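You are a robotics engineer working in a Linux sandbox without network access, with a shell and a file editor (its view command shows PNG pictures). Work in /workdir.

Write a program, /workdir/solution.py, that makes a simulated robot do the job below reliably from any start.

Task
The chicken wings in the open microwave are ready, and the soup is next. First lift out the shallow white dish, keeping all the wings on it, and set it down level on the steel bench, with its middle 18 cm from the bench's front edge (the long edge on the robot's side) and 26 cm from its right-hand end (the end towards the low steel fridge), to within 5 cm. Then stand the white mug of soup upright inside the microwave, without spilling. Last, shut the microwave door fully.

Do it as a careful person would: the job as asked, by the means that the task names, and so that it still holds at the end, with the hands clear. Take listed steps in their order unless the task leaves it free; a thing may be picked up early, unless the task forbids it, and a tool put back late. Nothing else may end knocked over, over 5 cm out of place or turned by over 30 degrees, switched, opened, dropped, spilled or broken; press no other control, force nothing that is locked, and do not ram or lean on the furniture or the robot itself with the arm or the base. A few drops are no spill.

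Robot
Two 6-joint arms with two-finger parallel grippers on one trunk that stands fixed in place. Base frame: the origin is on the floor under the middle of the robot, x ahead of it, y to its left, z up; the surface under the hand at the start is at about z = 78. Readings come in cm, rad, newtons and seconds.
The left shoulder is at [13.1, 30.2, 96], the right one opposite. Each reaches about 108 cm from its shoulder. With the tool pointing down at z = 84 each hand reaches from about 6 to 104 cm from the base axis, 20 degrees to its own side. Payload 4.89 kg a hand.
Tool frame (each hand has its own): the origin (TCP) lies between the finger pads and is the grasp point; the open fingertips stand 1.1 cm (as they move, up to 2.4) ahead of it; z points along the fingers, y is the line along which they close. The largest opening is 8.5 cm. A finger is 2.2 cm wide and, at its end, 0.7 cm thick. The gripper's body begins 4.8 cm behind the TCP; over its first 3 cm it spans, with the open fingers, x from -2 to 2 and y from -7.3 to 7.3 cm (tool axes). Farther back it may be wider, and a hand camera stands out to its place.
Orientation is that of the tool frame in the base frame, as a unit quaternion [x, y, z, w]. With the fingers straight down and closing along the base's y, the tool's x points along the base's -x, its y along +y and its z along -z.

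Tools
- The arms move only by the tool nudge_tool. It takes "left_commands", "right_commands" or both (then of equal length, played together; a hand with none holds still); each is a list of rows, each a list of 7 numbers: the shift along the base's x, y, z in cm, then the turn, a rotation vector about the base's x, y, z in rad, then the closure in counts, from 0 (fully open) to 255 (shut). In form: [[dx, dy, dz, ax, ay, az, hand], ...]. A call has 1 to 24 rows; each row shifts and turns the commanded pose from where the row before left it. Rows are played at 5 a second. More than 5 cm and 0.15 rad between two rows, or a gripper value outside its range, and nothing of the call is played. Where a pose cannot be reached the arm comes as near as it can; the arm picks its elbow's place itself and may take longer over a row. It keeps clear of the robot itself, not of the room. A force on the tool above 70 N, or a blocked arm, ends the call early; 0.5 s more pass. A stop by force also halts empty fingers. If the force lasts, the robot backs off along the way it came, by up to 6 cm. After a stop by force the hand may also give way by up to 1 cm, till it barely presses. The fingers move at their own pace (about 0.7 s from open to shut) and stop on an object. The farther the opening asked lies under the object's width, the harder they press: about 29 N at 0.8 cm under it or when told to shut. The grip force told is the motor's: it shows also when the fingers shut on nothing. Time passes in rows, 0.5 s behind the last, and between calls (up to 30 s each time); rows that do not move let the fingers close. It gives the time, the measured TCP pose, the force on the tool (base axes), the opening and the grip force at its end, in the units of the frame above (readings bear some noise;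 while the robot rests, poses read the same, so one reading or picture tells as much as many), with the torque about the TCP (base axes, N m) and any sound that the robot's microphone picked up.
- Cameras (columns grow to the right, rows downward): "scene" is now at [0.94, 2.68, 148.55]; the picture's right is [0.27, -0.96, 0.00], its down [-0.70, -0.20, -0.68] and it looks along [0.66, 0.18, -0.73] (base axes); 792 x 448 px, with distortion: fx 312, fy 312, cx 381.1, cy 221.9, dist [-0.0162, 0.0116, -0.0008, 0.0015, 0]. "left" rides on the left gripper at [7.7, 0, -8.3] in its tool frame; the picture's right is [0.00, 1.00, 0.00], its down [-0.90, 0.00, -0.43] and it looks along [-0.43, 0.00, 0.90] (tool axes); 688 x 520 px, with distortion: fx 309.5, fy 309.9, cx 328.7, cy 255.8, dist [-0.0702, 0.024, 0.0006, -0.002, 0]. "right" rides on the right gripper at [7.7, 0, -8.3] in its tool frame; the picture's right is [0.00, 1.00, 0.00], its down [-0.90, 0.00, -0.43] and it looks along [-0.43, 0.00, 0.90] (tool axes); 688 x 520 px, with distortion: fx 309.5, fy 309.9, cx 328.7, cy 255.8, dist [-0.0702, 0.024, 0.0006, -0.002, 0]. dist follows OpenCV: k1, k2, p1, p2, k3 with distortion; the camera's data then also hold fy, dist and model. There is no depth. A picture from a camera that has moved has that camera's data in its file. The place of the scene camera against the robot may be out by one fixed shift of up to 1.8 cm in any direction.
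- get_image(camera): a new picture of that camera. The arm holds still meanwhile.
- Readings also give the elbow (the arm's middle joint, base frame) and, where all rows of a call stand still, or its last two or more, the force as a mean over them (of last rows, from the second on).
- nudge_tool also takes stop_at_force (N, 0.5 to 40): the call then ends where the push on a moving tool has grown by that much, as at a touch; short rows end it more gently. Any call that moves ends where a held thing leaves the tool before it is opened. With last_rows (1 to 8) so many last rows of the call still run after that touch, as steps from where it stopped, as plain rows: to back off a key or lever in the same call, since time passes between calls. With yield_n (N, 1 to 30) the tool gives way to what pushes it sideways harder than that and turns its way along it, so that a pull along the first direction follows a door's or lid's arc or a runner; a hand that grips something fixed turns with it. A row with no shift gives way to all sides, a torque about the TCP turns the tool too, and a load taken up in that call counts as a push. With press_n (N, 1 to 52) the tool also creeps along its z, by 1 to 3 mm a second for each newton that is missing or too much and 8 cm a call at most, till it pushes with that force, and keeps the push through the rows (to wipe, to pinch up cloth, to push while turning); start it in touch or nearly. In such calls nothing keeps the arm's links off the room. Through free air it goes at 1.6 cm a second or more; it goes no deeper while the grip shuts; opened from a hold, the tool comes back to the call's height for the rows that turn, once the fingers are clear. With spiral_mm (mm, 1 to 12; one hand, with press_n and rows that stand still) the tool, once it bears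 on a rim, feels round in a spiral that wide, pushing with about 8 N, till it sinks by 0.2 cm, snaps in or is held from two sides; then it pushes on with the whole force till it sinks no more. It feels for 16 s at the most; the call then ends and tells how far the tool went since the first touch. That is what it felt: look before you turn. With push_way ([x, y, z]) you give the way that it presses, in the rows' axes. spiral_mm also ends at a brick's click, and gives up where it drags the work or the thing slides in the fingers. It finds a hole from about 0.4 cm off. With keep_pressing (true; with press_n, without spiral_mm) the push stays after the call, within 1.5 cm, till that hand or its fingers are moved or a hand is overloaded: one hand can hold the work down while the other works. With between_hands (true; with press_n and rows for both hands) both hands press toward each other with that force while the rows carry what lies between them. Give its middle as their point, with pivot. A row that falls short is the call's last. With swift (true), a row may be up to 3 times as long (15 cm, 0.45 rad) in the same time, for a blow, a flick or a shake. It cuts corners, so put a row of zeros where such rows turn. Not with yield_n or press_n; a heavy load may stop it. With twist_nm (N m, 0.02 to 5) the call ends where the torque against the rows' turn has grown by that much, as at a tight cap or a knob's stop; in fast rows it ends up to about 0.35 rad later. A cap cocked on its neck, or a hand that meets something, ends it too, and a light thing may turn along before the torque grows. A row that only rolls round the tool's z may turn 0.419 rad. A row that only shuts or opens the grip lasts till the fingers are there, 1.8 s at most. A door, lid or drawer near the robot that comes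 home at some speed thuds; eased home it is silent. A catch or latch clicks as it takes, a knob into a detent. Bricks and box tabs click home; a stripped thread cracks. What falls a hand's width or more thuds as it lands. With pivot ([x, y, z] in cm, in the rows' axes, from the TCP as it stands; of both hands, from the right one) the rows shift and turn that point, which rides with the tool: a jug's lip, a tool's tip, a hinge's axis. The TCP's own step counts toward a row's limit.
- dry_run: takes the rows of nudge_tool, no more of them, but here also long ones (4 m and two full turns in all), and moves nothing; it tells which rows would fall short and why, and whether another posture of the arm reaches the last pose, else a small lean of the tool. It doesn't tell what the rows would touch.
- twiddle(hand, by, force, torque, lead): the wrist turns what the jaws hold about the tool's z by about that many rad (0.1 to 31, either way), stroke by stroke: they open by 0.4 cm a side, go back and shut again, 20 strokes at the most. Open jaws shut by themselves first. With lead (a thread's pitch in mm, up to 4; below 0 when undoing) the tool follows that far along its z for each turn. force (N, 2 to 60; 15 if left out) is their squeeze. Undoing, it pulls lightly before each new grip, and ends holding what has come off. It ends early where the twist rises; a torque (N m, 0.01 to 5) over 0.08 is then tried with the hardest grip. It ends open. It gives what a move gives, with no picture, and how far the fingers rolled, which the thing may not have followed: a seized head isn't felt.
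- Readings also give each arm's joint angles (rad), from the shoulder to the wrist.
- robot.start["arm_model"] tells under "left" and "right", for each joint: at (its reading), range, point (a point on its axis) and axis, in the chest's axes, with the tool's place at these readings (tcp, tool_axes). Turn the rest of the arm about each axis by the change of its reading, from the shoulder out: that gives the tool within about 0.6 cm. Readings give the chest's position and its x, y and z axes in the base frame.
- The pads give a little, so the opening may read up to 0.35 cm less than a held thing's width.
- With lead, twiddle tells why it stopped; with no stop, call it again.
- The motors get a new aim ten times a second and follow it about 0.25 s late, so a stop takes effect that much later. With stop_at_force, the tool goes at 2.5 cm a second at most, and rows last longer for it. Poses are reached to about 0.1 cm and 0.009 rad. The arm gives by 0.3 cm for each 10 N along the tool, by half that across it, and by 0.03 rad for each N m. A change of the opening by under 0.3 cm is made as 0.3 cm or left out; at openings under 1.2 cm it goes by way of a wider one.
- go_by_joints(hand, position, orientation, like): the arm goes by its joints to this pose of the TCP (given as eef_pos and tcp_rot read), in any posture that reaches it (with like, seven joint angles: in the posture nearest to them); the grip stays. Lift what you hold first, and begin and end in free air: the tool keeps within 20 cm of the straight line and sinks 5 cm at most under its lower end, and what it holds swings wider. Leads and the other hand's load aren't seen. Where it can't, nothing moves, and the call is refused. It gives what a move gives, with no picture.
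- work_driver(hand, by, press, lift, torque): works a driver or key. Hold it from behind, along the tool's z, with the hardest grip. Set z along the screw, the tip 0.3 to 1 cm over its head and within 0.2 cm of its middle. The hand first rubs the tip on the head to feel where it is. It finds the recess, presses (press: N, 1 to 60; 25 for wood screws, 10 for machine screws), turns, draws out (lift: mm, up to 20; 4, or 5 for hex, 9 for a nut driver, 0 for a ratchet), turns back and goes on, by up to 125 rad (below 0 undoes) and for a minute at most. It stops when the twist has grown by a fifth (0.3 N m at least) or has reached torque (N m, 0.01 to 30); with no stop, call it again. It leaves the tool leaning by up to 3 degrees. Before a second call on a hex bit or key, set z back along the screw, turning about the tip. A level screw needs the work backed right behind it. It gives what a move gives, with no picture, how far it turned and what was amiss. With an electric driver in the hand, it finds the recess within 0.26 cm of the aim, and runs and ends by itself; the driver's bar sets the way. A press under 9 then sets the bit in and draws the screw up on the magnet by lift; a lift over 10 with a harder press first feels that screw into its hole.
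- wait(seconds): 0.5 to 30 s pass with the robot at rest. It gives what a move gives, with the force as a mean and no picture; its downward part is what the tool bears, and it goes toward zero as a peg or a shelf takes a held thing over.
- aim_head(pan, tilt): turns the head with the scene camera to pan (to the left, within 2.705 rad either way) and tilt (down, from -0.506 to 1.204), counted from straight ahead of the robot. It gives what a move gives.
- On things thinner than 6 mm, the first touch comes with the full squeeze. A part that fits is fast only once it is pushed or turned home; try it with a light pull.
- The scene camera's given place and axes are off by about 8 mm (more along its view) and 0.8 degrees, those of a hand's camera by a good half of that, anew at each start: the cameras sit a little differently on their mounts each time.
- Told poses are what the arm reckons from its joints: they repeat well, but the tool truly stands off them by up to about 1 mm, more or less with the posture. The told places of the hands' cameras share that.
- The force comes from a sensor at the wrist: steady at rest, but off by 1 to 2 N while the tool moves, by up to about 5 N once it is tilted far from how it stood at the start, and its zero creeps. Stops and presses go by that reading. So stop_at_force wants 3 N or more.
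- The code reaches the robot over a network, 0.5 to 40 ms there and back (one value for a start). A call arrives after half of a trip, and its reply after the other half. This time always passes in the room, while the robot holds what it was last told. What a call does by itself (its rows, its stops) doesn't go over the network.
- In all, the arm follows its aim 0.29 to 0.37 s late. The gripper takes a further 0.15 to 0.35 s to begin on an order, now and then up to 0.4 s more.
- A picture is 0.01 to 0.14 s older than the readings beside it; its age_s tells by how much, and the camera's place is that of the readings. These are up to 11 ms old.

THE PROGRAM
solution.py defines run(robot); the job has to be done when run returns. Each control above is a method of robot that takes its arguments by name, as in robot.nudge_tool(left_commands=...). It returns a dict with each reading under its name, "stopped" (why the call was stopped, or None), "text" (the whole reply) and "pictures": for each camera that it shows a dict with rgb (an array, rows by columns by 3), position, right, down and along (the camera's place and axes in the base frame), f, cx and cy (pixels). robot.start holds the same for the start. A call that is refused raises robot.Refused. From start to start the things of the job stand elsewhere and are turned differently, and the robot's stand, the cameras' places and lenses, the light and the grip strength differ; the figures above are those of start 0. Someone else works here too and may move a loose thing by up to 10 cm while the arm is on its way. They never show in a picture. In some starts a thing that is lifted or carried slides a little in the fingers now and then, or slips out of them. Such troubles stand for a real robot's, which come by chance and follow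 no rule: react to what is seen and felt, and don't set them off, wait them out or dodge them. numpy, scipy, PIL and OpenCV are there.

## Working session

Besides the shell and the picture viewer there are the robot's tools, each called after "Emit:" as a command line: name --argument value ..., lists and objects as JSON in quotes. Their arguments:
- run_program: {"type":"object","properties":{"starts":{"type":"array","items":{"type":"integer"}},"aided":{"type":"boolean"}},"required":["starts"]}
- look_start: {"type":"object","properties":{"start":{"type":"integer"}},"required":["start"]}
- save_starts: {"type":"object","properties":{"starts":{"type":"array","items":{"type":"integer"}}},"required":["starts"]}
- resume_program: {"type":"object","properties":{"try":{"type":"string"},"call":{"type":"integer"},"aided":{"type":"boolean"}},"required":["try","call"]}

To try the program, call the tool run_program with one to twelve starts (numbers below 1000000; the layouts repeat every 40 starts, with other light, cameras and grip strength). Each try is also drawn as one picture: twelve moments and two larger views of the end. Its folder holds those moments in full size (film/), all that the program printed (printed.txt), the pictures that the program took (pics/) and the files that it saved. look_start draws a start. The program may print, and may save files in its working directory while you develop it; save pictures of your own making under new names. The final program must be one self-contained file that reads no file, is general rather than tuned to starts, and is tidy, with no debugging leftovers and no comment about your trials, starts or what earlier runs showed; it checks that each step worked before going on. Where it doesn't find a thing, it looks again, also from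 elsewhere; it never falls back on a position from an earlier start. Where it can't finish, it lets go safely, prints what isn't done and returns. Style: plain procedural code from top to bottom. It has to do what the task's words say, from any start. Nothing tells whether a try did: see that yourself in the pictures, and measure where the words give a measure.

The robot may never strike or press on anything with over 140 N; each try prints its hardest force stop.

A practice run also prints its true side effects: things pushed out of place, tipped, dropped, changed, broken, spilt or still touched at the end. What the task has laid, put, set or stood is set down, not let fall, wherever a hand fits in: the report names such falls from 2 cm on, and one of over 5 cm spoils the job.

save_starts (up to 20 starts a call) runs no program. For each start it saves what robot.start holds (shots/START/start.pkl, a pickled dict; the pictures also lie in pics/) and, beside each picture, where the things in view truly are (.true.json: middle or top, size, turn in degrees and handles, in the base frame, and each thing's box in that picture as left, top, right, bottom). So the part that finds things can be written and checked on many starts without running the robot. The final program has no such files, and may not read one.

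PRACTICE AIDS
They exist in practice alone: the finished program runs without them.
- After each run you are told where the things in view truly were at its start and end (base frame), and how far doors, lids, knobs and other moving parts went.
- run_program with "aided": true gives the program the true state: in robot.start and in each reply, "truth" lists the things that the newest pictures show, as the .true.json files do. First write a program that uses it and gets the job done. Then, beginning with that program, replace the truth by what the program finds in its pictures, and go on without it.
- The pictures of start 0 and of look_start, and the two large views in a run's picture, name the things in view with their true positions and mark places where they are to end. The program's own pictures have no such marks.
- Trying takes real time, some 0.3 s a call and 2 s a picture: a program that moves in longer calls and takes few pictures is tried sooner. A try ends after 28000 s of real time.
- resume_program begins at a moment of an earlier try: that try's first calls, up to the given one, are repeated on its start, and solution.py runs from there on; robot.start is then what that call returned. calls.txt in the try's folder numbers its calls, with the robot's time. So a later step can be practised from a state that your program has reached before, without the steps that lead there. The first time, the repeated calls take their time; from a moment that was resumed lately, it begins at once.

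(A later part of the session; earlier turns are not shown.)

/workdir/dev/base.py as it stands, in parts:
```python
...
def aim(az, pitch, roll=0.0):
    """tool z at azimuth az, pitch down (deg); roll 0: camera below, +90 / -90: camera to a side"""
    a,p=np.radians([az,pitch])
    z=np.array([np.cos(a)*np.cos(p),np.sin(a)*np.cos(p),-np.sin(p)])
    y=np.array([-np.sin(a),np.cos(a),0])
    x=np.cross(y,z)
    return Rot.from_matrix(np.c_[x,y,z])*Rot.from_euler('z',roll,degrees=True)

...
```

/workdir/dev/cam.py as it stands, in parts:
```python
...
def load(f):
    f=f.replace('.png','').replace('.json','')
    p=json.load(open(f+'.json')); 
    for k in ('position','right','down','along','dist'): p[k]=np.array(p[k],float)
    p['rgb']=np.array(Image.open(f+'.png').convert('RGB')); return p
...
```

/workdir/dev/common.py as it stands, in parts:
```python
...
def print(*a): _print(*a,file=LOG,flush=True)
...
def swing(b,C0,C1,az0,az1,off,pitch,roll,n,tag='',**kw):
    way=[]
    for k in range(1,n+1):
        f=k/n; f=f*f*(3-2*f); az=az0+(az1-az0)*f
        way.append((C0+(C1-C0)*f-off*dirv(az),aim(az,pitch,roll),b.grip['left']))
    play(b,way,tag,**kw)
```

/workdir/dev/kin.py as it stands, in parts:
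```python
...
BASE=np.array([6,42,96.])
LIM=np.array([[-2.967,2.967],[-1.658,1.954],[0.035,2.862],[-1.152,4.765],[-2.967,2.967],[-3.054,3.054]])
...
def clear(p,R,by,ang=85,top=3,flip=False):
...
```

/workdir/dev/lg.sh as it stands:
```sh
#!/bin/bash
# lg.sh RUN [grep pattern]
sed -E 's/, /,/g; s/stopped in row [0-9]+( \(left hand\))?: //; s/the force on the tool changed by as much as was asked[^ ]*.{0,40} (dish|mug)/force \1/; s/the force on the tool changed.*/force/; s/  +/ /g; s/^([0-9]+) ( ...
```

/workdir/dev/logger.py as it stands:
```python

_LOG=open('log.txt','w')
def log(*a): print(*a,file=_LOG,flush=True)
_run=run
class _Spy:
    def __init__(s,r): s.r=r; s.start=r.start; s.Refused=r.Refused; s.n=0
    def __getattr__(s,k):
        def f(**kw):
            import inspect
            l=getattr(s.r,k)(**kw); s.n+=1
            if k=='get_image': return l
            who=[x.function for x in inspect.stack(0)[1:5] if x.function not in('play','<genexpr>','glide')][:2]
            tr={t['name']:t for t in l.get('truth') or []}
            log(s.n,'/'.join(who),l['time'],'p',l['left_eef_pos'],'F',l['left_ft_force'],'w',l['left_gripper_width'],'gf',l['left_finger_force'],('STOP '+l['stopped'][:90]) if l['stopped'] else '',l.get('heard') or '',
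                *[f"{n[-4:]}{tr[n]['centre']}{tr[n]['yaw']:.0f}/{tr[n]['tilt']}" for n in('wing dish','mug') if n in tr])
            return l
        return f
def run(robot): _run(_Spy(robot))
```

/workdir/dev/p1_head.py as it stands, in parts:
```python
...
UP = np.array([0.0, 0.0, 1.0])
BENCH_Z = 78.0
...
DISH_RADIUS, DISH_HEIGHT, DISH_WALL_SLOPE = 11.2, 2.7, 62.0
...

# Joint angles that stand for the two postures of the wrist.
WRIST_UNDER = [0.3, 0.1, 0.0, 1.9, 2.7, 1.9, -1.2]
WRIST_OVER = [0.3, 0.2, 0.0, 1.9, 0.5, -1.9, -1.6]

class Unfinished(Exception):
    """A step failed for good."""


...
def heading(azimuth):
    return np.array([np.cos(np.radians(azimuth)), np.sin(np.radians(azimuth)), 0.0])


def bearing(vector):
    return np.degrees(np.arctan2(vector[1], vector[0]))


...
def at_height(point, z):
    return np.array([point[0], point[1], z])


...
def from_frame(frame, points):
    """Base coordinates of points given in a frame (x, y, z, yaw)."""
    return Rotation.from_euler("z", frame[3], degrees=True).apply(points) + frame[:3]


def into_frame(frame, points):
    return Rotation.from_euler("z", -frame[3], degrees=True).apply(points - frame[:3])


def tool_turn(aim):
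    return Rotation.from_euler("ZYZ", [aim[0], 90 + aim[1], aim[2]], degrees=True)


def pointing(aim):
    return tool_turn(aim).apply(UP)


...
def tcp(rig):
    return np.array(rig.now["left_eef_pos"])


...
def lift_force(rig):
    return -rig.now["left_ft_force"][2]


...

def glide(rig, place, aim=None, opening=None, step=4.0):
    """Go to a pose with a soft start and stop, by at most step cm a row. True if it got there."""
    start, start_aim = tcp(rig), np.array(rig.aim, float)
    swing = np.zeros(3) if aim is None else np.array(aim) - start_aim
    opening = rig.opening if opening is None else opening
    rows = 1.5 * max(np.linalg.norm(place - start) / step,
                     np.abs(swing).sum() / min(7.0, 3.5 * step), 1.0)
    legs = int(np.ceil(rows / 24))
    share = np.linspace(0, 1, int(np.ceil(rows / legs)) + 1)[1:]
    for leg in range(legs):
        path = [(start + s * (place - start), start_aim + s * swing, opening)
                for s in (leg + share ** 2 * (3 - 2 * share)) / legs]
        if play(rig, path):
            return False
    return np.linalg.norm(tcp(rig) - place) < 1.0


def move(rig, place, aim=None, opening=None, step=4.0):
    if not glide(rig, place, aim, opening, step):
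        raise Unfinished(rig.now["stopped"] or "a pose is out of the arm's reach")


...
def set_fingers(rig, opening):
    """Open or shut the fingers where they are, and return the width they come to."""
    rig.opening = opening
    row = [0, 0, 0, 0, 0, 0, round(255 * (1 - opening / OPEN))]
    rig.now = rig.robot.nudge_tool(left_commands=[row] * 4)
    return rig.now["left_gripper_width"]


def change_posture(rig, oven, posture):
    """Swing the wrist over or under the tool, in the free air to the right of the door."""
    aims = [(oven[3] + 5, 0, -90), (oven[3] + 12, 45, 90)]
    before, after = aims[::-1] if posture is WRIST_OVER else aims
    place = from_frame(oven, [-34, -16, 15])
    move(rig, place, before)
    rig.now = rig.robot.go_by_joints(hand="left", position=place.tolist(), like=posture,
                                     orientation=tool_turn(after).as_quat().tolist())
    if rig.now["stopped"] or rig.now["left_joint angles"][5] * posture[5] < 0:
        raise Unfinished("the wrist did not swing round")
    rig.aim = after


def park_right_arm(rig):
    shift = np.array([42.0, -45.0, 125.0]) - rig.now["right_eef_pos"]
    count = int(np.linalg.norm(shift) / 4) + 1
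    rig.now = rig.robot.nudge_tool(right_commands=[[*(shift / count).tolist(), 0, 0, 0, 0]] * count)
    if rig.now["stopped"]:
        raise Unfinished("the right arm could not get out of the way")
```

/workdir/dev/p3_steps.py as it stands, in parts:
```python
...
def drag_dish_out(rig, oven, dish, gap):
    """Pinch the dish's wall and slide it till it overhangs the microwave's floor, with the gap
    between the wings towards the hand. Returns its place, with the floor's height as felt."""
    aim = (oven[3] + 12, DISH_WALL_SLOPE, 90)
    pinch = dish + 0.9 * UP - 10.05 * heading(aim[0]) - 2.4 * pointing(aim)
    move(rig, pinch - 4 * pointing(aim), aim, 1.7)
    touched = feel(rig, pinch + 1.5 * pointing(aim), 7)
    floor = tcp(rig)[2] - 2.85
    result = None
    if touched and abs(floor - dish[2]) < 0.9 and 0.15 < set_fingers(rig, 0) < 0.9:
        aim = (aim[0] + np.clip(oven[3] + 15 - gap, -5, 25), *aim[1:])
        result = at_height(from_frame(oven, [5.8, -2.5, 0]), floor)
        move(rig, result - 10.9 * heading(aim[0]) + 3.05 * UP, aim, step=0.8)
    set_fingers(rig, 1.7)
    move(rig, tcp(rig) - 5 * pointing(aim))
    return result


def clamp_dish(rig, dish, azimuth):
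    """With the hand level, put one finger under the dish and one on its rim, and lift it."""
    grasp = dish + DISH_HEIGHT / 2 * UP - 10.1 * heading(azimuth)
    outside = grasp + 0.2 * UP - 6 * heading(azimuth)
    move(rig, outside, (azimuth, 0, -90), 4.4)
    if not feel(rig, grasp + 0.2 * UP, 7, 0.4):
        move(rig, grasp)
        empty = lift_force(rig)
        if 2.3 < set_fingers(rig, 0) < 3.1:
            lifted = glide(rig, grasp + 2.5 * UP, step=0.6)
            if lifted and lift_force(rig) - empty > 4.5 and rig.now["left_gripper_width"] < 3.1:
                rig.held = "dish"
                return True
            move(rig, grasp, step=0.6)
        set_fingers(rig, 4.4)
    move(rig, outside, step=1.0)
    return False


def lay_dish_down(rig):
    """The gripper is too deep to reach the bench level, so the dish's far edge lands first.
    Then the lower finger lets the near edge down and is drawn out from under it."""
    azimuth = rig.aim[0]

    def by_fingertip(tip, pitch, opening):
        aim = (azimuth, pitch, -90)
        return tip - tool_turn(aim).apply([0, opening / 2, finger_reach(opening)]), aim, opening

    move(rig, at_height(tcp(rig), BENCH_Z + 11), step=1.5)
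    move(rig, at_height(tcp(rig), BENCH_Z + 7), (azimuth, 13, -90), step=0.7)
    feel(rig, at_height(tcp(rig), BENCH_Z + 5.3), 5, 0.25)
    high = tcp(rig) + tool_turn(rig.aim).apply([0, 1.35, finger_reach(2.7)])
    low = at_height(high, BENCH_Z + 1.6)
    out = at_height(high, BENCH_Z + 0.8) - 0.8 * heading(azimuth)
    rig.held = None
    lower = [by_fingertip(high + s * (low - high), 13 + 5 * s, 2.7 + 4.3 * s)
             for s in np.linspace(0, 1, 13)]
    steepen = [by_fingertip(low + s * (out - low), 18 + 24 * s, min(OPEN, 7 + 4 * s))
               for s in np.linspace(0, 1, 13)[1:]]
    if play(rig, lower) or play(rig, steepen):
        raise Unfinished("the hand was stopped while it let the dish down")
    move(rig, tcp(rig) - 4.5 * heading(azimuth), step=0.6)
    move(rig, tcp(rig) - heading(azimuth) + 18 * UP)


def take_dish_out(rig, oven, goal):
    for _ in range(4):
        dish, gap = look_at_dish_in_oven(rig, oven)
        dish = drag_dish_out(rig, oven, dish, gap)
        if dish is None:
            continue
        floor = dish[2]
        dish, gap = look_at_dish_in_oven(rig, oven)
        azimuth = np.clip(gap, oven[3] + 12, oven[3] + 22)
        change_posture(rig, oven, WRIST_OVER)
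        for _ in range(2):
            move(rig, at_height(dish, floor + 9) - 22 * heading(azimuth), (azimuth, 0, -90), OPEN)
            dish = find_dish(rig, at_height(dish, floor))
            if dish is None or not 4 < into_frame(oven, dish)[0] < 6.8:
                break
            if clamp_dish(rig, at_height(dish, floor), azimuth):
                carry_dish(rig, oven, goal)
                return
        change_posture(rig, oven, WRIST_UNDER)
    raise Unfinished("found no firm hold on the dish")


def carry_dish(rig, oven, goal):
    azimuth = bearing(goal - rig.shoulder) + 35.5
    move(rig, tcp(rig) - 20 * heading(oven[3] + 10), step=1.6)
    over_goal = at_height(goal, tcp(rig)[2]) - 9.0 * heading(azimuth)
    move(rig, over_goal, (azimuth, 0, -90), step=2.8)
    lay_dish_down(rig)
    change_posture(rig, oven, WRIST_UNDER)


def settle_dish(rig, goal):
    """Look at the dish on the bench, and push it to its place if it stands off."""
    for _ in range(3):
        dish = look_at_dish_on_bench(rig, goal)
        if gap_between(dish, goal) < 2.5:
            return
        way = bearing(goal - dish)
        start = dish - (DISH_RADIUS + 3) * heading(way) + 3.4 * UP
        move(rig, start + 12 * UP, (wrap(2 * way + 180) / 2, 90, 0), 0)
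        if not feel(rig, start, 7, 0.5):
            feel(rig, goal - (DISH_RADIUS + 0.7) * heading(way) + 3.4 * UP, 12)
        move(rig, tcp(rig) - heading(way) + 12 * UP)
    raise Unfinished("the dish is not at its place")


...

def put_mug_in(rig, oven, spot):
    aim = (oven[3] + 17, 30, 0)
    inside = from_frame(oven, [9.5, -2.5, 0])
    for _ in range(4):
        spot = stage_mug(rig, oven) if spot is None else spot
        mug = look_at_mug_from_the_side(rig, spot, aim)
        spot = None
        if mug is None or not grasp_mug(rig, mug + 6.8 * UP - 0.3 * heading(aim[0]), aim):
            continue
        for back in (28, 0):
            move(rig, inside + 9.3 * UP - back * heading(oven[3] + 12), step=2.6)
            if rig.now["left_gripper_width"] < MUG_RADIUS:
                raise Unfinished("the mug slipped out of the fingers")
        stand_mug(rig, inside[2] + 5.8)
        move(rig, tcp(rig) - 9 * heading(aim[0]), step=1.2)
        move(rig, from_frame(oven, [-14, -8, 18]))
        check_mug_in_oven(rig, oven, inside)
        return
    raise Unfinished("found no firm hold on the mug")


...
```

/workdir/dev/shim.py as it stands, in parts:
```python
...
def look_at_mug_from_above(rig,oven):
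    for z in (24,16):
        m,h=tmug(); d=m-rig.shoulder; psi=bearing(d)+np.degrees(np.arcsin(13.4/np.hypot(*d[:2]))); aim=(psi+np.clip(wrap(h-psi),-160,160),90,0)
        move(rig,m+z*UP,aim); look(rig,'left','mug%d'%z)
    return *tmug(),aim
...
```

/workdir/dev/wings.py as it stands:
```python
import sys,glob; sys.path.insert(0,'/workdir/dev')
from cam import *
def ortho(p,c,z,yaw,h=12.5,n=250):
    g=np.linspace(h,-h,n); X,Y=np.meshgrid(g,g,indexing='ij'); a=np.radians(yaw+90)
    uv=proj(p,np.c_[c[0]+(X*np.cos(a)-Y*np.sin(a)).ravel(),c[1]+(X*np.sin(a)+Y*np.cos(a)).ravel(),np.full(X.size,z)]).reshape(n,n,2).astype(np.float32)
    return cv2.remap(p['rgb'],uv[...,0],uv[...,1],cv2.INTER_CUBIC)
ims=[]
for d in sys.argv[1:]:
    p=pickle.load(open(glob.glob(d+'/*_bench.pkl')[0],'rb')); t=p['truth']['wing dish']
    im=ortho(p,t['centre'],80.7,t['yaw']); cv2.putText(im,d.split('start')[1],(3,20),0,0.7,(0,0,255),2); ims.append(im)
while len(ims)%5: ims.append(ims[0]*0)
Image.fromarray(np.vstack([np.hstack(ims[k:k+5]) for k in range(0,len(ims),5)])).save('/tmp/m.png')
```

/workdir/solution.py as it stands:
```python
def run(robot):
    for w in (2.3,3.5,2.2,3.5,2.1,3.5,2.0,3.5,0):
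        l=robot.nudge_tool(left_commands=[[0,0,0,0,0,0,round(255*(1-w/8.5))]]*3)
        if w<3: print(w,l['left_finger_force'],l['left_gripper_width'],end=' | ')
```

```bash
cd /workdir; python3 - <<'E'
s=open('dev/p3_steps.py').read()
s=s.replace('''        if 2.3 < set_fingers(rig, 0) < 3.1:
            lifted = glide(rig, grasp + 2.5 * UP, step=0.6)
            if lifted and lift_force(rig) - empty > 4.5 and rig.now["left_gripper_width"] < 3.1:
''','''        if abs(set_fingers(rig, DISH_HEIGHT - 0.45) - DISH_HEIGHT) < 0.25:
            lifted = glide(rig, grasp + 3 * UP, step=0.6)
            level = abs(rig.now["left_gripper_width"] - DISH_HEIGHT) < 0.2
            if lifted and level and lift_force(rig) - empty > 4.5:
''').replace('''20 * heading(oven[3] + 10), step=1.6)''','''20 * heading(oven[3] + 10), (rig.aim[0], 4, -90), step=2.0)''').replace("move(rig, over_goal, (azimuth, 0, -90), step=2.8)","move(rig, over_goal, (azimuth, 4, -90), step=3.2)").replace("- 9.0 * heading(azimuth)","- 8.2 * heading(azimuth)")
open('dev/p3_steps.py','w').write(s)
s=open('dev/logger.py').read()
s=s.replace("for n in('wing dish','mug') if n in tr])","for n in('wing dish','mug') if n in tr],'wt',[t['tilt'] for t in l.get('truth') or [] if 'chick' in t['name']])")
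open('dev/logger.py','w').write(s)
E
cat dev/p1_head.py dev/shim.py dev/p3_steps.py dev/logger.py | sed 's/^        put_mug_in(rig, oven, spot)/        return/' > solution.py
```

```text
(no output)
```

Emit:
run_program --starts '[7,9,12,18,31,32]' --aided true

```text
start 7: the program ran to its end; ended at 98 s after 41 calls; force stops 0; side effects: none; picture: runs/017_start7/film.png
truly, at the start (base frame, cm): wing dish middle [111.3, 31.4, 96.7], turned -90.0 degrees; prep bench top [59.5, 43.0, 78.0], turned -90.0 degrees; mug middle [48.9, 24.9, 82.7], turned -157.0 degrees; microwave top [118.9, 33.8, 95.3], turned -90.0 degrees; microwave door middle [75.4, 52.3, 108.2], turned to 85.0 degrees (shut 0.0, open 105.0)
truly, at the end (base frame, cm): wing dish middle [41.5, 5.3, 79.4], turned -96.0 degrees; prep bench top [59.5, 43.0, 78.0], turned -90.0 degrees; mug middle [48.9, 24.9, 82.7], turned -157.0 degrees; microwave door middle [75.4, 52.3, 108.2], turned to 85.0 degrees (shut 0.0, open 105.0); chicken drumette middle [42.3, 5.3, 80.3], turned 108.0 degrees; chicken wing flat middle [45.5, 6.1, 80.2], turned -75.0 degrees; chicken drumette middle [49.4, 7.1, 80.1], turned 105.0 degrees; chicken wing flat middle [39.0, 3.7, 80.0], turned -75.0 degrees; chicken wing flat middle [44.3, -1.6, 80.1], turned -172.0 degrees; chicken drumette middle [40.0, 10.2, 80.1], turned 28.0 degrees; chicken drumette middle [35.1, 2.8, 80.2], turned 105.0 degrees; dial middle [64.0, -15.0, 82.8], turned to 0.0 degrees (shut 0.0, open 355.0); kitchen timer middle [64.0, -15.0, 79.7], turned -110.0 degrees; utensil drawer middle [42.5, 14.0, 66.7], slid to 0.0 (shut 0.0, open 36.0)
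truly, parts that move: microwave door turns from 0 (shut) to 105 (open) degrees: 85 at the start, 85 to 85 on the way, 85 at the end; half power key slides from 0 (shut) to 2 (open) mm: -0 at the start, -0 to -0 on the way, -0 at the end; defrost key slides from 0 (shut) to 2 (open) mm: -0 at the start, -0 to -0 on the way, -0 at the end; medium power key slides from 0 (shut) to 2 (open) mm: -0 at the start, -0 to -0 on the way, -0 at the end; full power key slides from 0 (shut) to 2 (open) mm: -0 at the start, -0 to -0 on the way, -0 at the end; time key slides from 0 (shut) to 2 (open) mm: -0 at the start, -0 to -0 on the way, -0 at the end; number one key slides from 0 (shut) to 2 (open) mm: -0 at the start, -0 to -0 on the way, -0 at the end; number three key slides from 0 (shut) to 2 (open) mm: -0 at the start, -0 to -0 on the way, -0 at the end

start 9: the program ran to its end; ended at 100 s after 41 calls; force stops 0; side effects: none; picture: runs/017_start9/film.png
truly, at the start (base frame, cm): wing dish middle [111.2, 31.4, 96.7], turned -90.0 degrees; prep bench top [59.5, 43.0, 78.0], turned -90.0 degrees; mug middle [40.5, 30.9, 82.7], turned 64.0 degrees; microwave door middle [75.4, 52.3, 108.2], turned to 85.0 degrees (shut 0.0, open 105.0)
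truly, at the end (base frame, cm): wing dish middle [43.8, 4.9, 79.4], turned -95.0 degrees; prep bench top [59.5, 43.0, 78.0], turned -90.0 degrees; mug middle [40.5, 30.9, 82.7], turned 64.0 degrees; microwave door middle [75.4, 52.3, 108.2], turned to 85.0 degrees (shut 0.0, open 105.0); chicken drumette middle [43.9, 5.1, 80.3], turned 110.0 degrees; chicken wing flat middle [47.5, 5.8, 80.2], turned -75.0 degrees; chicken wing flat middle [40.5, 3.5, 80.0], turned -71.0 degrees; chicken drumette middle [40.4, 10.2, 80.1], turned 29.0 degrees; chicken wing flat middle [44.4, -1.5, 80.1], turned -171.0 degrees; chicken drumette middle [50.9, 7.0, 80.1], turned 108.0 degrees; chicken drumette middle [37.3, 2.7, 80.2], turned 102.0 degrees; dial middle [64.0, -15.0, 82.8], turned to 0.0 degrees (shut 0.0, open 355.0); kitchen timer middle [64.0, -15.0, 79.7], turned -110.0 degrees; utensil drawer middle [42.5, 14.0, 66.7], slid to 0.0 (shut 0.0, open 36.0)
truly, parts that move: microwave door turns from 0 (shut) to 105 (open) degrees: 85 at the start, 85 to 85 on the way, 85 at the end; half power key slides from 0 (shut) to 2 (open) mm: -0 at the start, -0 to -0 on the way, -0 at the end; defrost key slides from 0 (shut) to 2 (open) mm: -0 at the start, -0 to -0 on the way, -0 at the end; medium power key slides from 0 (shut) to 2 (open) mm: -0 at the start, -0 to -0 on the way, -0 at the end; full power key slides from 0 (shut) to 2 (open) mm: -0 at the start, -0 to -0 on the way, -0 at the end; time key slides from 0 (shut) to 2 (open) mm: -0 at the start, -0 to -0 on the way, -0 at the end; number one key slides from 0 (shut) to 2 (open) mm: -0 at the start, -0 to -0 on the way, -0 at the end; number three key slides from 0 (shut) to 2 (open) mm: -0 at the start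, -0 to -0 on the way, -0 at the end

start 12: the program ran to its end; ended at 100 s after 41 calls; force stops 0; side effects: none; picture: runs/017_start12/film.png
truly, at the start (base frame, cm): wing dish middle [111.3, 31.4, 96.7], turned -90.0 degrees; prep bench top [59.5, 43.0, 78.0], turned -90.0 degrees; mug middle [57.3, 24.8, 82.7], turned -79.0 degrees; microwave door middle [75.4, 52.3, 108.2], turned to 85.0 degrees (shut 0.0, open 105.0)
truly, at the end (base frame, cm): wing dish middle [41.8, 5.0, 79.4], turned -96.0 degrees; prep bench top [59.5, 43.0, 78.0], turned -90.0 degrees; mug middle [57.3, 24.8, 82.7], turned -79.0 degrees; microwave door middle [75.4, 52.3, 108.2], turned to 85.0 degrees (shut 0.0, open 105.0); chicken drumette middle [42.0, 5.2, 80.3], turned 108.0 degrees; chicken wing flat middle [45.5, 5.8, 80.2], turned -76.0 degrees; chicken drumette middle [49.1, 7.0, 80.1], turned 107.0 degrees; chicken wing flat middle [38.6, 3.7, 80.0], turned -73.0 degrees; chicken wing flat middle [42.2, -1.4, 80.1], turned -172.0 degrees; chicken drumette middle [38.7, 10.4, 80.1], turned 28.0 degrees; chicken drumette middle [35.3, 3.0, 80.2], turned 100.0 degrees; dial middle [64.0, -15.0, 82.8], turned to 0.0 degrees (shut 0.0, open 355.0); kitchen timer middle [64.0, -15.0, 79.7], turned -110.0 degrees; utensil drawer middle [42.5, 14.0, 66.7], slid to 0.0 (shut 0.0, open 36.0)
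truly, parts that move: microwave door turns from 0 (shut) to 105 (open) degrees: 85 at the start, 85 to 85 on the way, 85 at the end; half power key slides from 0 (shut) to 2 (open) mm: -0 at the start, -0 to -0 on the way, -0 at the end; defrost key slides from 0 (shut) to 2 (open) mm: -0 at the start, -0 to -0 on the way, -0 at the end; medium power key slides from 0 (shut) to 2 (open) mm: -0 at the start, -0 to -0 on the way, -0 at the end; full power key slides from 0 (shut) to 2 (open) mm: -0 at the start, -0 to -0 on the way, -0 at the end; time key slides from 0 (shut) to 2 (open) mm: -0 at the start, -0 to -0 on the way, -0 at the end; number one key slides from 0 (shut) to 2 (open) mm: -0 at the start, -0 to -0 on the way, -0 at the end; number three key slides from 0 (shut) to 2 (open) mm: -0 at the start, -0 to -0 on the way, -0 at the end

start 18: the program ran to its end; ended at 158 s after 68 calls; force stops 0; side effects: none; picture: runs/017_start18/film.png
truly, at the start (base frame, cm): wing dish middle [111.3, 36.4, 96.7], turned -90.0 degrees; prep bench top [59.5, 48.0, 78.0], turned -90.0 degrees; mug middle [40.6, 28.2, 82.7], turned -93.0 degrees; microwave door middle [75.4, 57.3, 108.2], turned to 85.0 degrees (shut 0.0, open 105.0)
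truly, at the end (base frame, cm): wing dish middle [41.6, 9.7, 79.4], turned -89.0 degrees; prep bench top [59.5, 48.0, 78.0], turned -90.0 degrees; mug middle [73.8, 29.6, 82.7], turned 17.0 degrees; microwave door middle [75.4, 57.3, 108.2], turned to 85.0 degrees (shut 0.0, open 105.0); chicken drumette middle [41.9, 9.9, 80.3], turned 115.0 degrees; chicken wing flat middle [45.2, 11.0, 80.2], turned -69.0 degrees; chicken drumette middle [48.4, 12.6, 80.1], turned 114.0 degrees; chicken wing flat middle [38.7, 7.9, 80.0], turned -65.0 degrees; chicken wing flat middle [43.0, 3.4, 80.1], turned -164.0 degrees; chicken drumette middle [38.1, 14.6, 80.1], turned 35.0 degrees; chicken drumette middle [35.6, 6.8, 80.2], turned 107.0 degrees; dial middle [64.0, -10.0, 82.8], turned to 0.0 degrees (shut 0.0, open 355.0); kitchen timer middle [64.0, -10.0, 79.7], turned -110.0 degrees; utensil drawer middle [42.5, 19.0, 66.7], slid to 0.0 (shut 0.0, open 36.0)
truly, parts that move: microwave door turns from 0 (shut) to 105 (open) degrees: 85 at the start, 85 to 85 on the way, 85 at the end; half power key slides from 0 (shut) to 2 (open) mm: -0 at the start, -0 to -0 on the way, -0 at the end; defrost key slides from 0 (shut) to 2 (open) mm: -0 at the start, -0 to -0 on the way, -0 at the end; medium power key slides from 0 (shut) to 2 (open) mm: -0 at the start, -0 to -0 on the way, -0 at the end; full power key slides from 0 (shut) to 2 (open) mm: -0 at the start, -0 to -0 on the way, -0 at the end; time key slides from 0 (shut) to 2 (open) mm: -0 at the start, -0 to -0 on the way, -0 at the end; number one key slides from 0 (shut) to 2 (open) mm: -0 at the start, -0 to -0 on the way, -0 at the end; number three key slides from 0 (shut) to 2 (open) mm: -0 at the start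, -0 to -0 on the way, -0 at the end

start 31: the program ran to its end; ended at 36 s after 20 calls; force stops 0; side effects: none; picture: runs/017_start31/film.png
truly, at the start (base frame, cm): wing dish middle [111.3, 41.4, 96.7], turned -90.0 degrees; prep bench top [59.5, 53.0, 78.0], turned -90.0 degrees; mug middle [31.3, 43.2, 82.7], turned -40.0 degrees; microwave door middle [75.4, 62.3, 108.2], turned to 85.0 degrees (shut 0.0, open 105.0)
truly, at the end (base frame, cm): wing dish middle [104.5, 41.7, 96.7], turned -69.0 degrees; prep bench top [59.5, 53.0, 78.0], turned -90.0 degrees; mug middle [31.3, 43.2, 82.7], turned -40.0 degrees; microwave top [118.9, 43.8, 95.3], turned -90.0 degrees; microwave door middle [75.4, 62.3, 108.2], turned to 85.0 degrees (shut 0.0, open 105.0); medium power key middle [96.0, 17.8, 110.7], slid to -0.0 (shut 0.0, open 0.2); full power key middle [96.0, 17.8, 108.7], slid to -0.0 (shut 0.0, open 0.2); half power key middle [96.0, 17.8, 112.8], slid to -0.0 (shut 0.0, open 0.2); time key middle [96.0, 17.8, 105.9], slid to -0.0 (shut 0.0, open 0.2); defrost key middle [96.0, 17.8, 114.8], slid to -0.0 (shut 0.0, open 0.2); number three key middle [96.0, 15.5, 110.6], slid to -0.0 (shut 0.0, open 0.2); stop key middle [96.0, 17.8, 103.1], slid to -0.0 (shut 0.0, open 0.2); number five key middle [96.0, 15.5, 107.1], slid to -0.0 (shut 0.0, open 0.2); number one key middle [96.0, 15.5, 114.1], slid to -0.0 (shut 0.0, open 0.2); number seven key middle [96.0, 15.5, 103.5], slid to -0.0 (shut 0.0, open 0.2); start key middle [96.0, 17.8, 99.8], slid to -0.0 (shut 0.0, open 0.2)
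truly, parts that move: microwave door turns from 0 (shut) to 105 (open) degrees: 85 at the start, 85 to 85 on the way, 85 at the end; half power key slides from 0 (shut) to 2 (open) mm: -0 at the start, -0 to -0 on the way, -0 at the end; defrost key slides from 0 (shut) to 2 (open) mm: -0 at the start, -0 to -0 on the way, -0 at the end; medium power key slides from 0 (shut) to 2 (open) mm: -0 at the start, -0 to -0 on the way, -0 at the end; full power key slides from 0 (shut) to 2 (open) mm: -0 at the start, -0 to -0 on the way, -0 at the end; time key slides from 0 (shut) to 2 (open) mm: -0 at the start, -0 to -0 on the way, -0 at the end; number one key slides from 0 (shut) to 2 (open) mm: -0 at the start, -0 to -0 on the way, -0 at the end; number three key slides from 0 (shut) to 2 (open) mm: -0 at the start, -0 to -0 on the way, -0 at the end
Stopped: it found no way there; nothing moved. Not done: set the dish on the bench, stand the mug in the microwave, shut the door.

start 32: the program ran to its end; ended at 102 s after 41 calls; force stops 0; side effects: none; picture: runs/017_start32/film.png
truly, at the start (base frame, cm): wing dish middle [111.3, 31.4, 96.7], turned -90.0 degrees; prep bench top [59.5, 43.0, 78.0], turned -90.0 degrees; mug middle [28.8, 27.3, 82.7], turned -7.0 degrees; microwave door middle [75.4, 52.3, 108.2], turned to 85.0 degrees (shut 0.0, open 105.0)
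truly, at the end (base frame, cm): wing dish middle [42.2, 5.1, 79.4], turned -95.0 degrees; prep bench top [59.5, 43.0, 78.0], turned -90.0 degrees; mug middle [28.8, 27.3, 82.7], turned -7.0 degrees; microwave door middle [75.4, 52.3, 108.2], turned to 85.0 degrees (shut 0.0, open 105.0); chicken drumette middle [42.3, 5.2, 80.3], turned 110.0 degrees; chicken wing flat middle [45.9, 5.9, 80.2], turned -75.0 degrees; chicken drumette middle [49.4, 7.2, 80.1], turned 108.0 degrees; chicken wing flat middle [38.9, 3.7, 80.0], turned -71.0 degrees; chicken wing flat middle [42.8, -1.3, 80.1], turned -171.0 degrees; chicken drumette middle [38.8, 10.3, 80.1], turned 29.0 degrees; chicken drumette middle [35.7, 2.9, 80.2], turned 102.0 degrees; dial middle [64.0, -15.0, 82.8], turned to 0.0 degrees (shut 0.0, open 355.0); kitchen timer middle [64.0, -15.0, 79.7], turned -110.0 degrees; utensil drawer middle [42.5, 14.0, 66.7], slid to 0.0 (shut 0.0, open 36.0)
truly, parts that move: microwave door turns from 0 (shut) to 105 (open) degrees: 85 at the start, 85 to 85 on the way, 85 at the end; half power key slides from 0 (shut) to 2 (open) mm: -0 at the start, -0 to -0 on the way, -0 at the end; defrost key slides from 0 (shut) to 2 (open) mm: -0 at the start, -0 to -0 on the way, -0 at the end; medium power key slides from 0 (shut) to 2 (open) mm: -0 at the start, -0 to -0 on the way, -0 at the end; full power key slides from 0 (shut) to 2 (open) mm: -0 at the start, -0 to -0 on the way, -0 at the end; time key slides from 0 (shut) to 2 (open) mm: -0 at the start, -0 to -0 on the way, -0 at the end; number one key slides from 0 (shut) to 2 (open) mm: -0 at the start, -0 to -0 on the way, -0 at the end; number three key slides from 0 (shut) to 2 (open) mm: -0 at the start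, -0 to -0 on the way, -0 at the end
```

```bash
cd /workdir; for s in 7 9 12 18 32; do echo S$s; dev/lg.sh 017_start$s 'set_fingers:clamp|clamp_dish/take|carry_dish |lay_' | grep -v change_post | sed -E 's/mug.*wt//; s/F \[[^]]*\] //; s/^([0-9]+) [^ ]* /\1 /; s/p \[([0-9.]+),[0-9.-]+,([0-9.]+)\]/\1,\2/; s/dish\[([0-9.]+),[0-9.-]+,([0-9.]+)\]-[0-9]+/d\1,\2/; s/\[[0-9,]*\]$//' | head -9 | tr '\n' '|' ; echo; done; python3 dev/wings.py runs/017_start{7,9,12,18,32}
```

```text
S7
26 52.0 94.73,96.73 w 2.69 gf 18.0 d104.4,96.7/0  |27 54.3 94.65,99.54 w 2.69 gf 17.7 d104.3,99.6/1  |28 58.1 75.02,99.57 w 2.69 gf 18.0 d84.6,98.9/4  |29 63.1 34.43,99.58 w 2.69 gf 18.1 d44.4,98.9/4  |30 66.0 34.48,88.95 w 2.69 gf 17.7 d44.4,88.3/4  |31 68.4 34.4,85.03 w 2.79 gf 19.9 d44.3,82.3/15  |32 70.4 34.38,83.33 w 2.65 gf 17.7 d44.3,81.2/12  |33 73.6 35.93,83.34 w 7.12 gf 1.5 d44.5,80.2/6  |34 76.7 37.66,82.65 w 8.36 gf 1.1 d44.6,80.0/4  |
S9
26 52.7 94.97,96.66 w 2.68 gf 18.3 d104.6,96.7/0  |27 55.0 94.88,99.35 w 2.68 gf 18.8 d104.5,99.4/0  |28 58.9 75.16,99.42 w 2.68 gf 19.3 d84.8,98.8/4  |29 64.0 34.47,99.41 w 2.68 gf 18.6 d44.3,98.7/4  |30 66.8 34.48,88.97 w 2.75 gf 22.1 d44.7,87.9/6  |31 69.3 34.52,85.03 w 2.75 gf 22.3 d44.5,82.4/15  |32 71.6 34.47,83.33 w 2.65 gf 17.9 d44.5,81.2/12  |33 74.9 36.01,83.4 w 7.04 gf 1.6 d44.8,80.3/6  |34 77.9 37.72,82.7 w 8.51 gf 0.9 d44.9,79.9/3  |
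S12
26 52.5 94.75,96.62 w 2.69 gf 22.7 d104.5,96.7/0  |27 54.8 94.83,99.29 w 2.69 gf 22.3 d104.6,99.5/1  |28 58.5 75.16,99.34 w 2.88 gf 31.8 d85.2,97.8/9  |29 63.6 34.42,99.35 w 2.88 gf 32.0 d44.7,97.9/9  |30 66.4 34.41,88.95 w 2.88 gf 32.2 d44.6,87.4/9  |31 68.8 34.41,85.06 w 2.88 gf 31.7 d44.3,82.0/17  |32 71.7 34.4,83.31 w 2.63 gf 22.3 d44.4,81.2/12  |33 75.0 35.98,83.4 w 7.08 gf 1.7 d44.9,80.2/6  |34 78.0 37.63,82.62 w 8.4 gf 0.2 d45.1,79.8/3  |
S18
43 89.5 94.71,96.68 w 2.67 gf 19.2 d104.5,96.7/0  |44 92.4 94.75,99.53 w 3.08 gf 20.9 d104.7,98.1/9  |46 96.8 94.77,96.66 w 4.48 gf 0.1 d104.6,96.7/0  |53 109.3 94.85,96.69 w 2.67 gf 19.7 d104.6,96.7/0  |54 111.6 94.85,99.58 w 2.67 gf 19.6 d104.6,99.6/0  |55 115.4 75.23,99.56 w 2.67 gf 19.2 d85.0,99.0/3  |56 120.5 34.26,99.55 w 2.67 gf 19.3 d44.3,98.8/4  |57 124.3 34.26,89.07 w 2.67 gf 19.2 d44.3,88.5/3  |58 126.8 34.32,85.09 w 2.67 gf 19.2 d44.1,82.9/13  |
S32
26 54.3 94.69,96.63 w 2.66 gf 23.6 d104.5,96.7/0  |27 56.6 94.79,99.51 w 2.66 gf 23.5 d104.7,99.6/0  |28 60.3 75.13,99.49 w 2.66 gf 23.8 d84.9,98.9/4  |29 65.5 34.45,99.51 w 2.77 gf 26.8 d45.2,98.3/7  |30 68.4 34.5,89.02 w 2.77 gf 26.9 d45.2,87.9/6  |31 70.9 34.41,85.02 w 2.77 gf 27.9 d44.9,82.2/15  |32 73.5 34.42,83.31 w 2.63 gf 22.4 d44.9,81.2/11  |33 76.9 36.0,83.45 w 7.1 gf 1.3 d45.1,80.2/5  |34 80.0 37.61,82.59 w 8.32 gf 0.9 d45.2,79.7/2  |
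```

```bash
cd /workdir/dev; cat > /tmp/k.py <<'E'
import sys; sys.path.insert(0,'/workdir/dev')
from kin import *
def chk(p0,a0,p1,a1,by,flip):
    Q=[];C=[]
    for s in np.linspace(0,1,40):
        r=clear(np.array(p0)*(1-s)+np.array(p1)*s,aim(*(np.array(a0)*(1-s)+np.array(a1)*s)),by,flip=flip,top=1)
        if r is None: return 'unreach',s
        Q.append(r[0]); C.append(r[1][0])
    Q=np.array(Q); return Q[0],Q[-1],'lim',(np.minimum(Q-LIM[:,0],LIM[:,1]-Q).min(0)).round(1),'dq',np.abs(np.diff(Q,axis=0)).max().round(2),min(C)
for by in (43,63):
    O=np.array([98.7,by-8.95,95.3]); W=O+[-50,-22,22]; d=W-BASE; psi=np.degrees(np.arctan2(d[1],d[0])+np.arcsin(13.4/np.hypot(*d[:2])))
    au=(psi-90,25,0); ao=(psi-90,-25,0); pu=W+24.2*aim(*au).as_matrix()[:,2]; po=W+24.2*aim(*ao).as_matrix()[:,2]
    print(by,psi,pu.round(),po.round())
    print(*chk(O+[-11,-10,14],(12,62,90),pu,au,by,False))
    print(*chk(O+[-30,-14,15],(12,62,90),pu,au,by,False))
    print(*chk(po,ao,O+[-30,-14,15],(10,0,-90),by,True))
    print(*chk(po,ao,O+[-15,-8,9],(15,0,-90),by,True))
    print(*chk([31,by-37,101],(by-53,42,-90),po,ao,by,True))
    print(*chk(pu,au,[44,by-38,108],(0,90,0),by,False))
E
python3 /tmp/k.py | sed 's/  */ /g'
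```

```text
43 -20.158665773492093 [ 41. -9. 107.] [ 41. -9. 128.]
[ 0.1 0.61 1.08 2.16 1.71 -1.3 ] [ 0.35 0.17 1.96 2.12 0.44 -1.57] lim [2.6 1.3 0.8 2. 1.3 1.5] dq 0.09 (6.9, 'w1', 'door')
[ 0.2 0.2 1.63 2.29 1.76 -1.2 ] [ 0.35 0.17 1.96 2.12 0.44 -1.57] lim [2.6 1.7 0.7 1.9 1.2 1.5] dq 0.1 (9.5, 'w1', 'door')
[ 0.35 0.17 1.96 2.12 -0.44 -1.57] [ 0.3 0.23 1.79 0.45 -2.05 -1.57] lim [2.6 1.6 0.8 1.6 0.9 0.9] dq 0.11 (10.7, 'upper', 'table')
[ 0.35 0.17 1.96 2.12 -0.44 -1.57] [ 0.16 0.55 1.49 0.47 -1.99 -1.57] lim [2.6 1.4 0.9 1.6 1. 0.9] dq 0.1 (4.8, 'w1', 'door')
[ 0.94 0.06 1.9 -0.5 -2.11 -1. ] [ 0.35 0.17 1.96 2.12 -0.44 -1.57] lim [2. 1.4 0.8 0.7 0.9 0.5] dq 0.18 (10.7, 'upper', 'table')
[ 0.35 0.17 1.96 2.12 0.44 -1.57] [0.52 0.06 1.67 1.73 1.57 0.52] lim [2.4 1.6 0.8 2.1 1.3 1.5] dq 0.11 (10.7, 'upper', 'table')
63 4.678977362180113 [ 50. 10. 107.] [ 50. 10. 128.]
[-0.19 0.54 1.2 2.23 1.58 -1.55] [-0.08 -0.03 2.17 2.14 0.44 -1.57] lim [2.8 1.4 0.7 2.1 1.4 1.5] dq 0.07 (7.6, 'link', 'top')
[-0.18 0.09 1.78 2.35 1.59 -1.54] [-0.08 -0.03 2.17 2.14 0.44 -1.57] lim [2.8 1.5 0.6 2.1 1.4 1.5] dq 0.07 (10.7, 'upper', 'table')
[-0.08 -0.03 2.17 2.14 -0.44 -1.57] [-0.19 0.05 2. 0.48 -1.55 -1.57] lim [2.6 1.5 0.7 1.6 1.4 1. ] dq 0.09 (10.7, 'upper', 'table')
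[-0.08 -0.03 2.17 2.14 -0.44 -1.57] [-0.21 0.46 1.64 0.53 -1.62 -1.57] lim [2.6 1.5 0.7 1.7 1.3 1. ] dq 0.09 (7.0, 'w1', 'hooks')
[ 0.49 -0.34 2.23 -0.53 -2.05 -1.09] [-0.08 -0.03 2.17 2.14 -0.44 -1.57] lim [2.5 1. 0.6 0.6 0.9 0.5] dq 0.19 (10.4, 'w3', 'upper')
[-0.08 -0.03 2.17 2.14 0.44 -1.57] [ 0.09 -0.22 1.93 1.7 1.57 0.09] lim [2.8 1.3 0.6 2.3 1.4 1.5] dq 0.08 (10.7, 'upper', 'table')
```

```bash
cd /workdir; python3 - <<'E'
s=open('dev/p1_head.py').read()
a=s.index('# Joint angles that stand'); b=s.index('class Unfinished'); s=s[:a].rstrip()+'\n\n\n'+s[b:]
a=s.index('def change_posture'); b=s.index('def park_right_arm')
s=s[:a]+'''def arm_plane(rig, wrist):
    """Azimuth of the upright plane in which the arm folds, 13.4 cm to the left of its wrist."""
    return bearing(wrist - rig.shoulder) + np.degrees(np.arcsin(13.4 / apart(wrist, rig.shoulder)))


def flip_wrist(rig, oven):
    """Change between the two postures of the wrist, in the free air to the right of the door.
    In the flipped one its joints lie above a level tool instead of hanging under it."""
    wrist = from_frame(oven, [-50, -22, 22])
    side = np.sign(rig.now["left_joint angles"][5])
    before, after = [(arm_plane(rig, wrist) - 90, 25 * s, 0) for s in (side, -side)]
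    move(rig, wrist + 24.2 * pointing(before), before)
    joints = list(rig.now["left_joint angles"])
    joints[5] *= -1
    rig.now = rig.robot.go_by_joints(hand="left", like=joints,
                                     position=(wrist + 24.2 * pointing(after)).tolist(),
                                     orientation=tool_turn(after).as_quat().tolist())
    if rig.now["stopped"] or rig.now["left_joint angles"][5] * side > 0:
        raise Unfinished("the wrist did not flip")
    rig.aim = after


'''+s[b:]
s=s.replace('gap_between','apart')
s=s.replace('''def glide(rig, place, aim=None, opening=None, step=4.0):
    """Go to a pose with a soft start and stop, by at most step cm a row. True if it got there."""
    start, start_aim = tcp(rig), np.array(rig.aim, float)
''','''def glide(rig, place, aim=None, opening=None, step=4.0, bend=0.0):
    """Go to a pose with a soft start and stop, by about step cm a row at most, on a line whose
    middle is shifted by bend. True if it got there."""
    start, start_aim = tcp(rig), np.array(rig.aim, float)
''').replace('''        path = [(start + s * (place - start), start_aim + s * swing, opening)
''','''        path = [(start + s * (place - start + 4 * (1 - s) * bend), start_aim + s * swing, opening)
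''').replace('''def move(rig, place, aim=None, opening=None, step=4.0):
    if not glide(rig, place, aim, opening, step):''','''def move(rig, *pose, **manner):
    if not glide(rig, *pose, **manner):''').replace("np.abs(swing).sum() / min(7.0, 3.5 * step)","(np.linalg.norm(swing[:2]) + abs(swing[2])) / min(8.0, 4 * step)")
open('dev/p1_head.py','w').write(s)
s=open('dev/p3_steps.py').read()
s=s.replace('gap_between','apart').replace('change_posture(rig, oven, WRIST_OVER)','flip_wrist(rig, oven)\n        move(rig, from_frame(oven, [-30, -14, 15]), (oven[3] + 10, 0, -90))').replace('change_posture(rig, oven, WRIST_UNDER)','flip_wrist(rig, oven)')
s=s.replace('[5.8, -2.5, 0]','[5.2, -2.5, 0]').replace('- 10.1 * heading(azimuth)','- 9.5 * heading(azimuth)').replace('not 4 < into_frame(oven, dish)[0] < 6.8','not 3 < into_frame(oven, dish)[0] < 6.2')
a=s.index('    move(rig, tcp(rig) - 20 * heading'); b=s.index('    lay_dish_down(rig)\n    flip')
s=s[:a]+'''    over_goal = at_height(goal, tcp(rig)[2]) - 8.2 * heading(azimuth)
    move(rig, over_goal, (azimuth, 4, -90), step=4.3, bend=3.5 * heading(oven[3] + 110))
'''+s[b:]
s=s.replace('''    move(rig, at_height(tcp(rig), BENCH_Z + 11), step=1.5)
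    move(rig, at_height(tcp(rig), BENCH_Z + 7), (azimuth, 13, -90), step=0.7)
''','''    move(rig, at_height(tcp(rig), BENCH_Z + 7), (azimuth, 13, -90), step=1.5)
''').replace('- 0.8 * heading(azimuth)','- 1.2 * heading(azimuth)')
open('dev/p3_steps.py','w').write(s)
E
sed -i 's/psi=bearing(d)+np.degrees(np.arcsin(13.4\/np.hypot(\*d\[:2\])))/psi=arm_plane(rig,m)/' dev/shim.py
cat > dev/views.py <<'E'
import sys,glob,pickle,numpy as np
from PIL import Image
nc=int(sys.argv[1]); w=int(sys.argv[2]); fs=sys.argv[3:]; h=int(w*520/688)
W=Image.new('RGB',(w*nc,h*((len(fs)+nc-1)//nc)))
for k,f in enumerate(fs):
    a=pickle.load(open(f,'rb'))['rgb']; a=a[::-1,::-1] if a.shape[1]==688 else a
    W.paste(Image.fromarray(a).resize((w,int(w*a.shape[0]/a.shape[1])),Image.LANCZOS),(w*(k%nc),h*(k//nc)))
W.save('/tmp/m.png')
E
ls runs/013_start19/*.pkl | xargs -n1 basename | tr '\n' ' '; python3 dev/views.py 3 520 runs/013_start19/*_{scene,right,hover,oven,spot,mug24,mug16,side,inside}.pkl
```

```text
01_scene.pkl 02_right.pkl 03_hover.pkl 04_oven.pkl 05_dish.pkl 06_dish.pkl 07_level.pkl 08_bench.pkl 09_spot.pkl 10_mug24.pkl 11_mug16.pkl 12_side.pkl 13_inside.pkl 14_door.pkl 15_doorscene.pkl 
```

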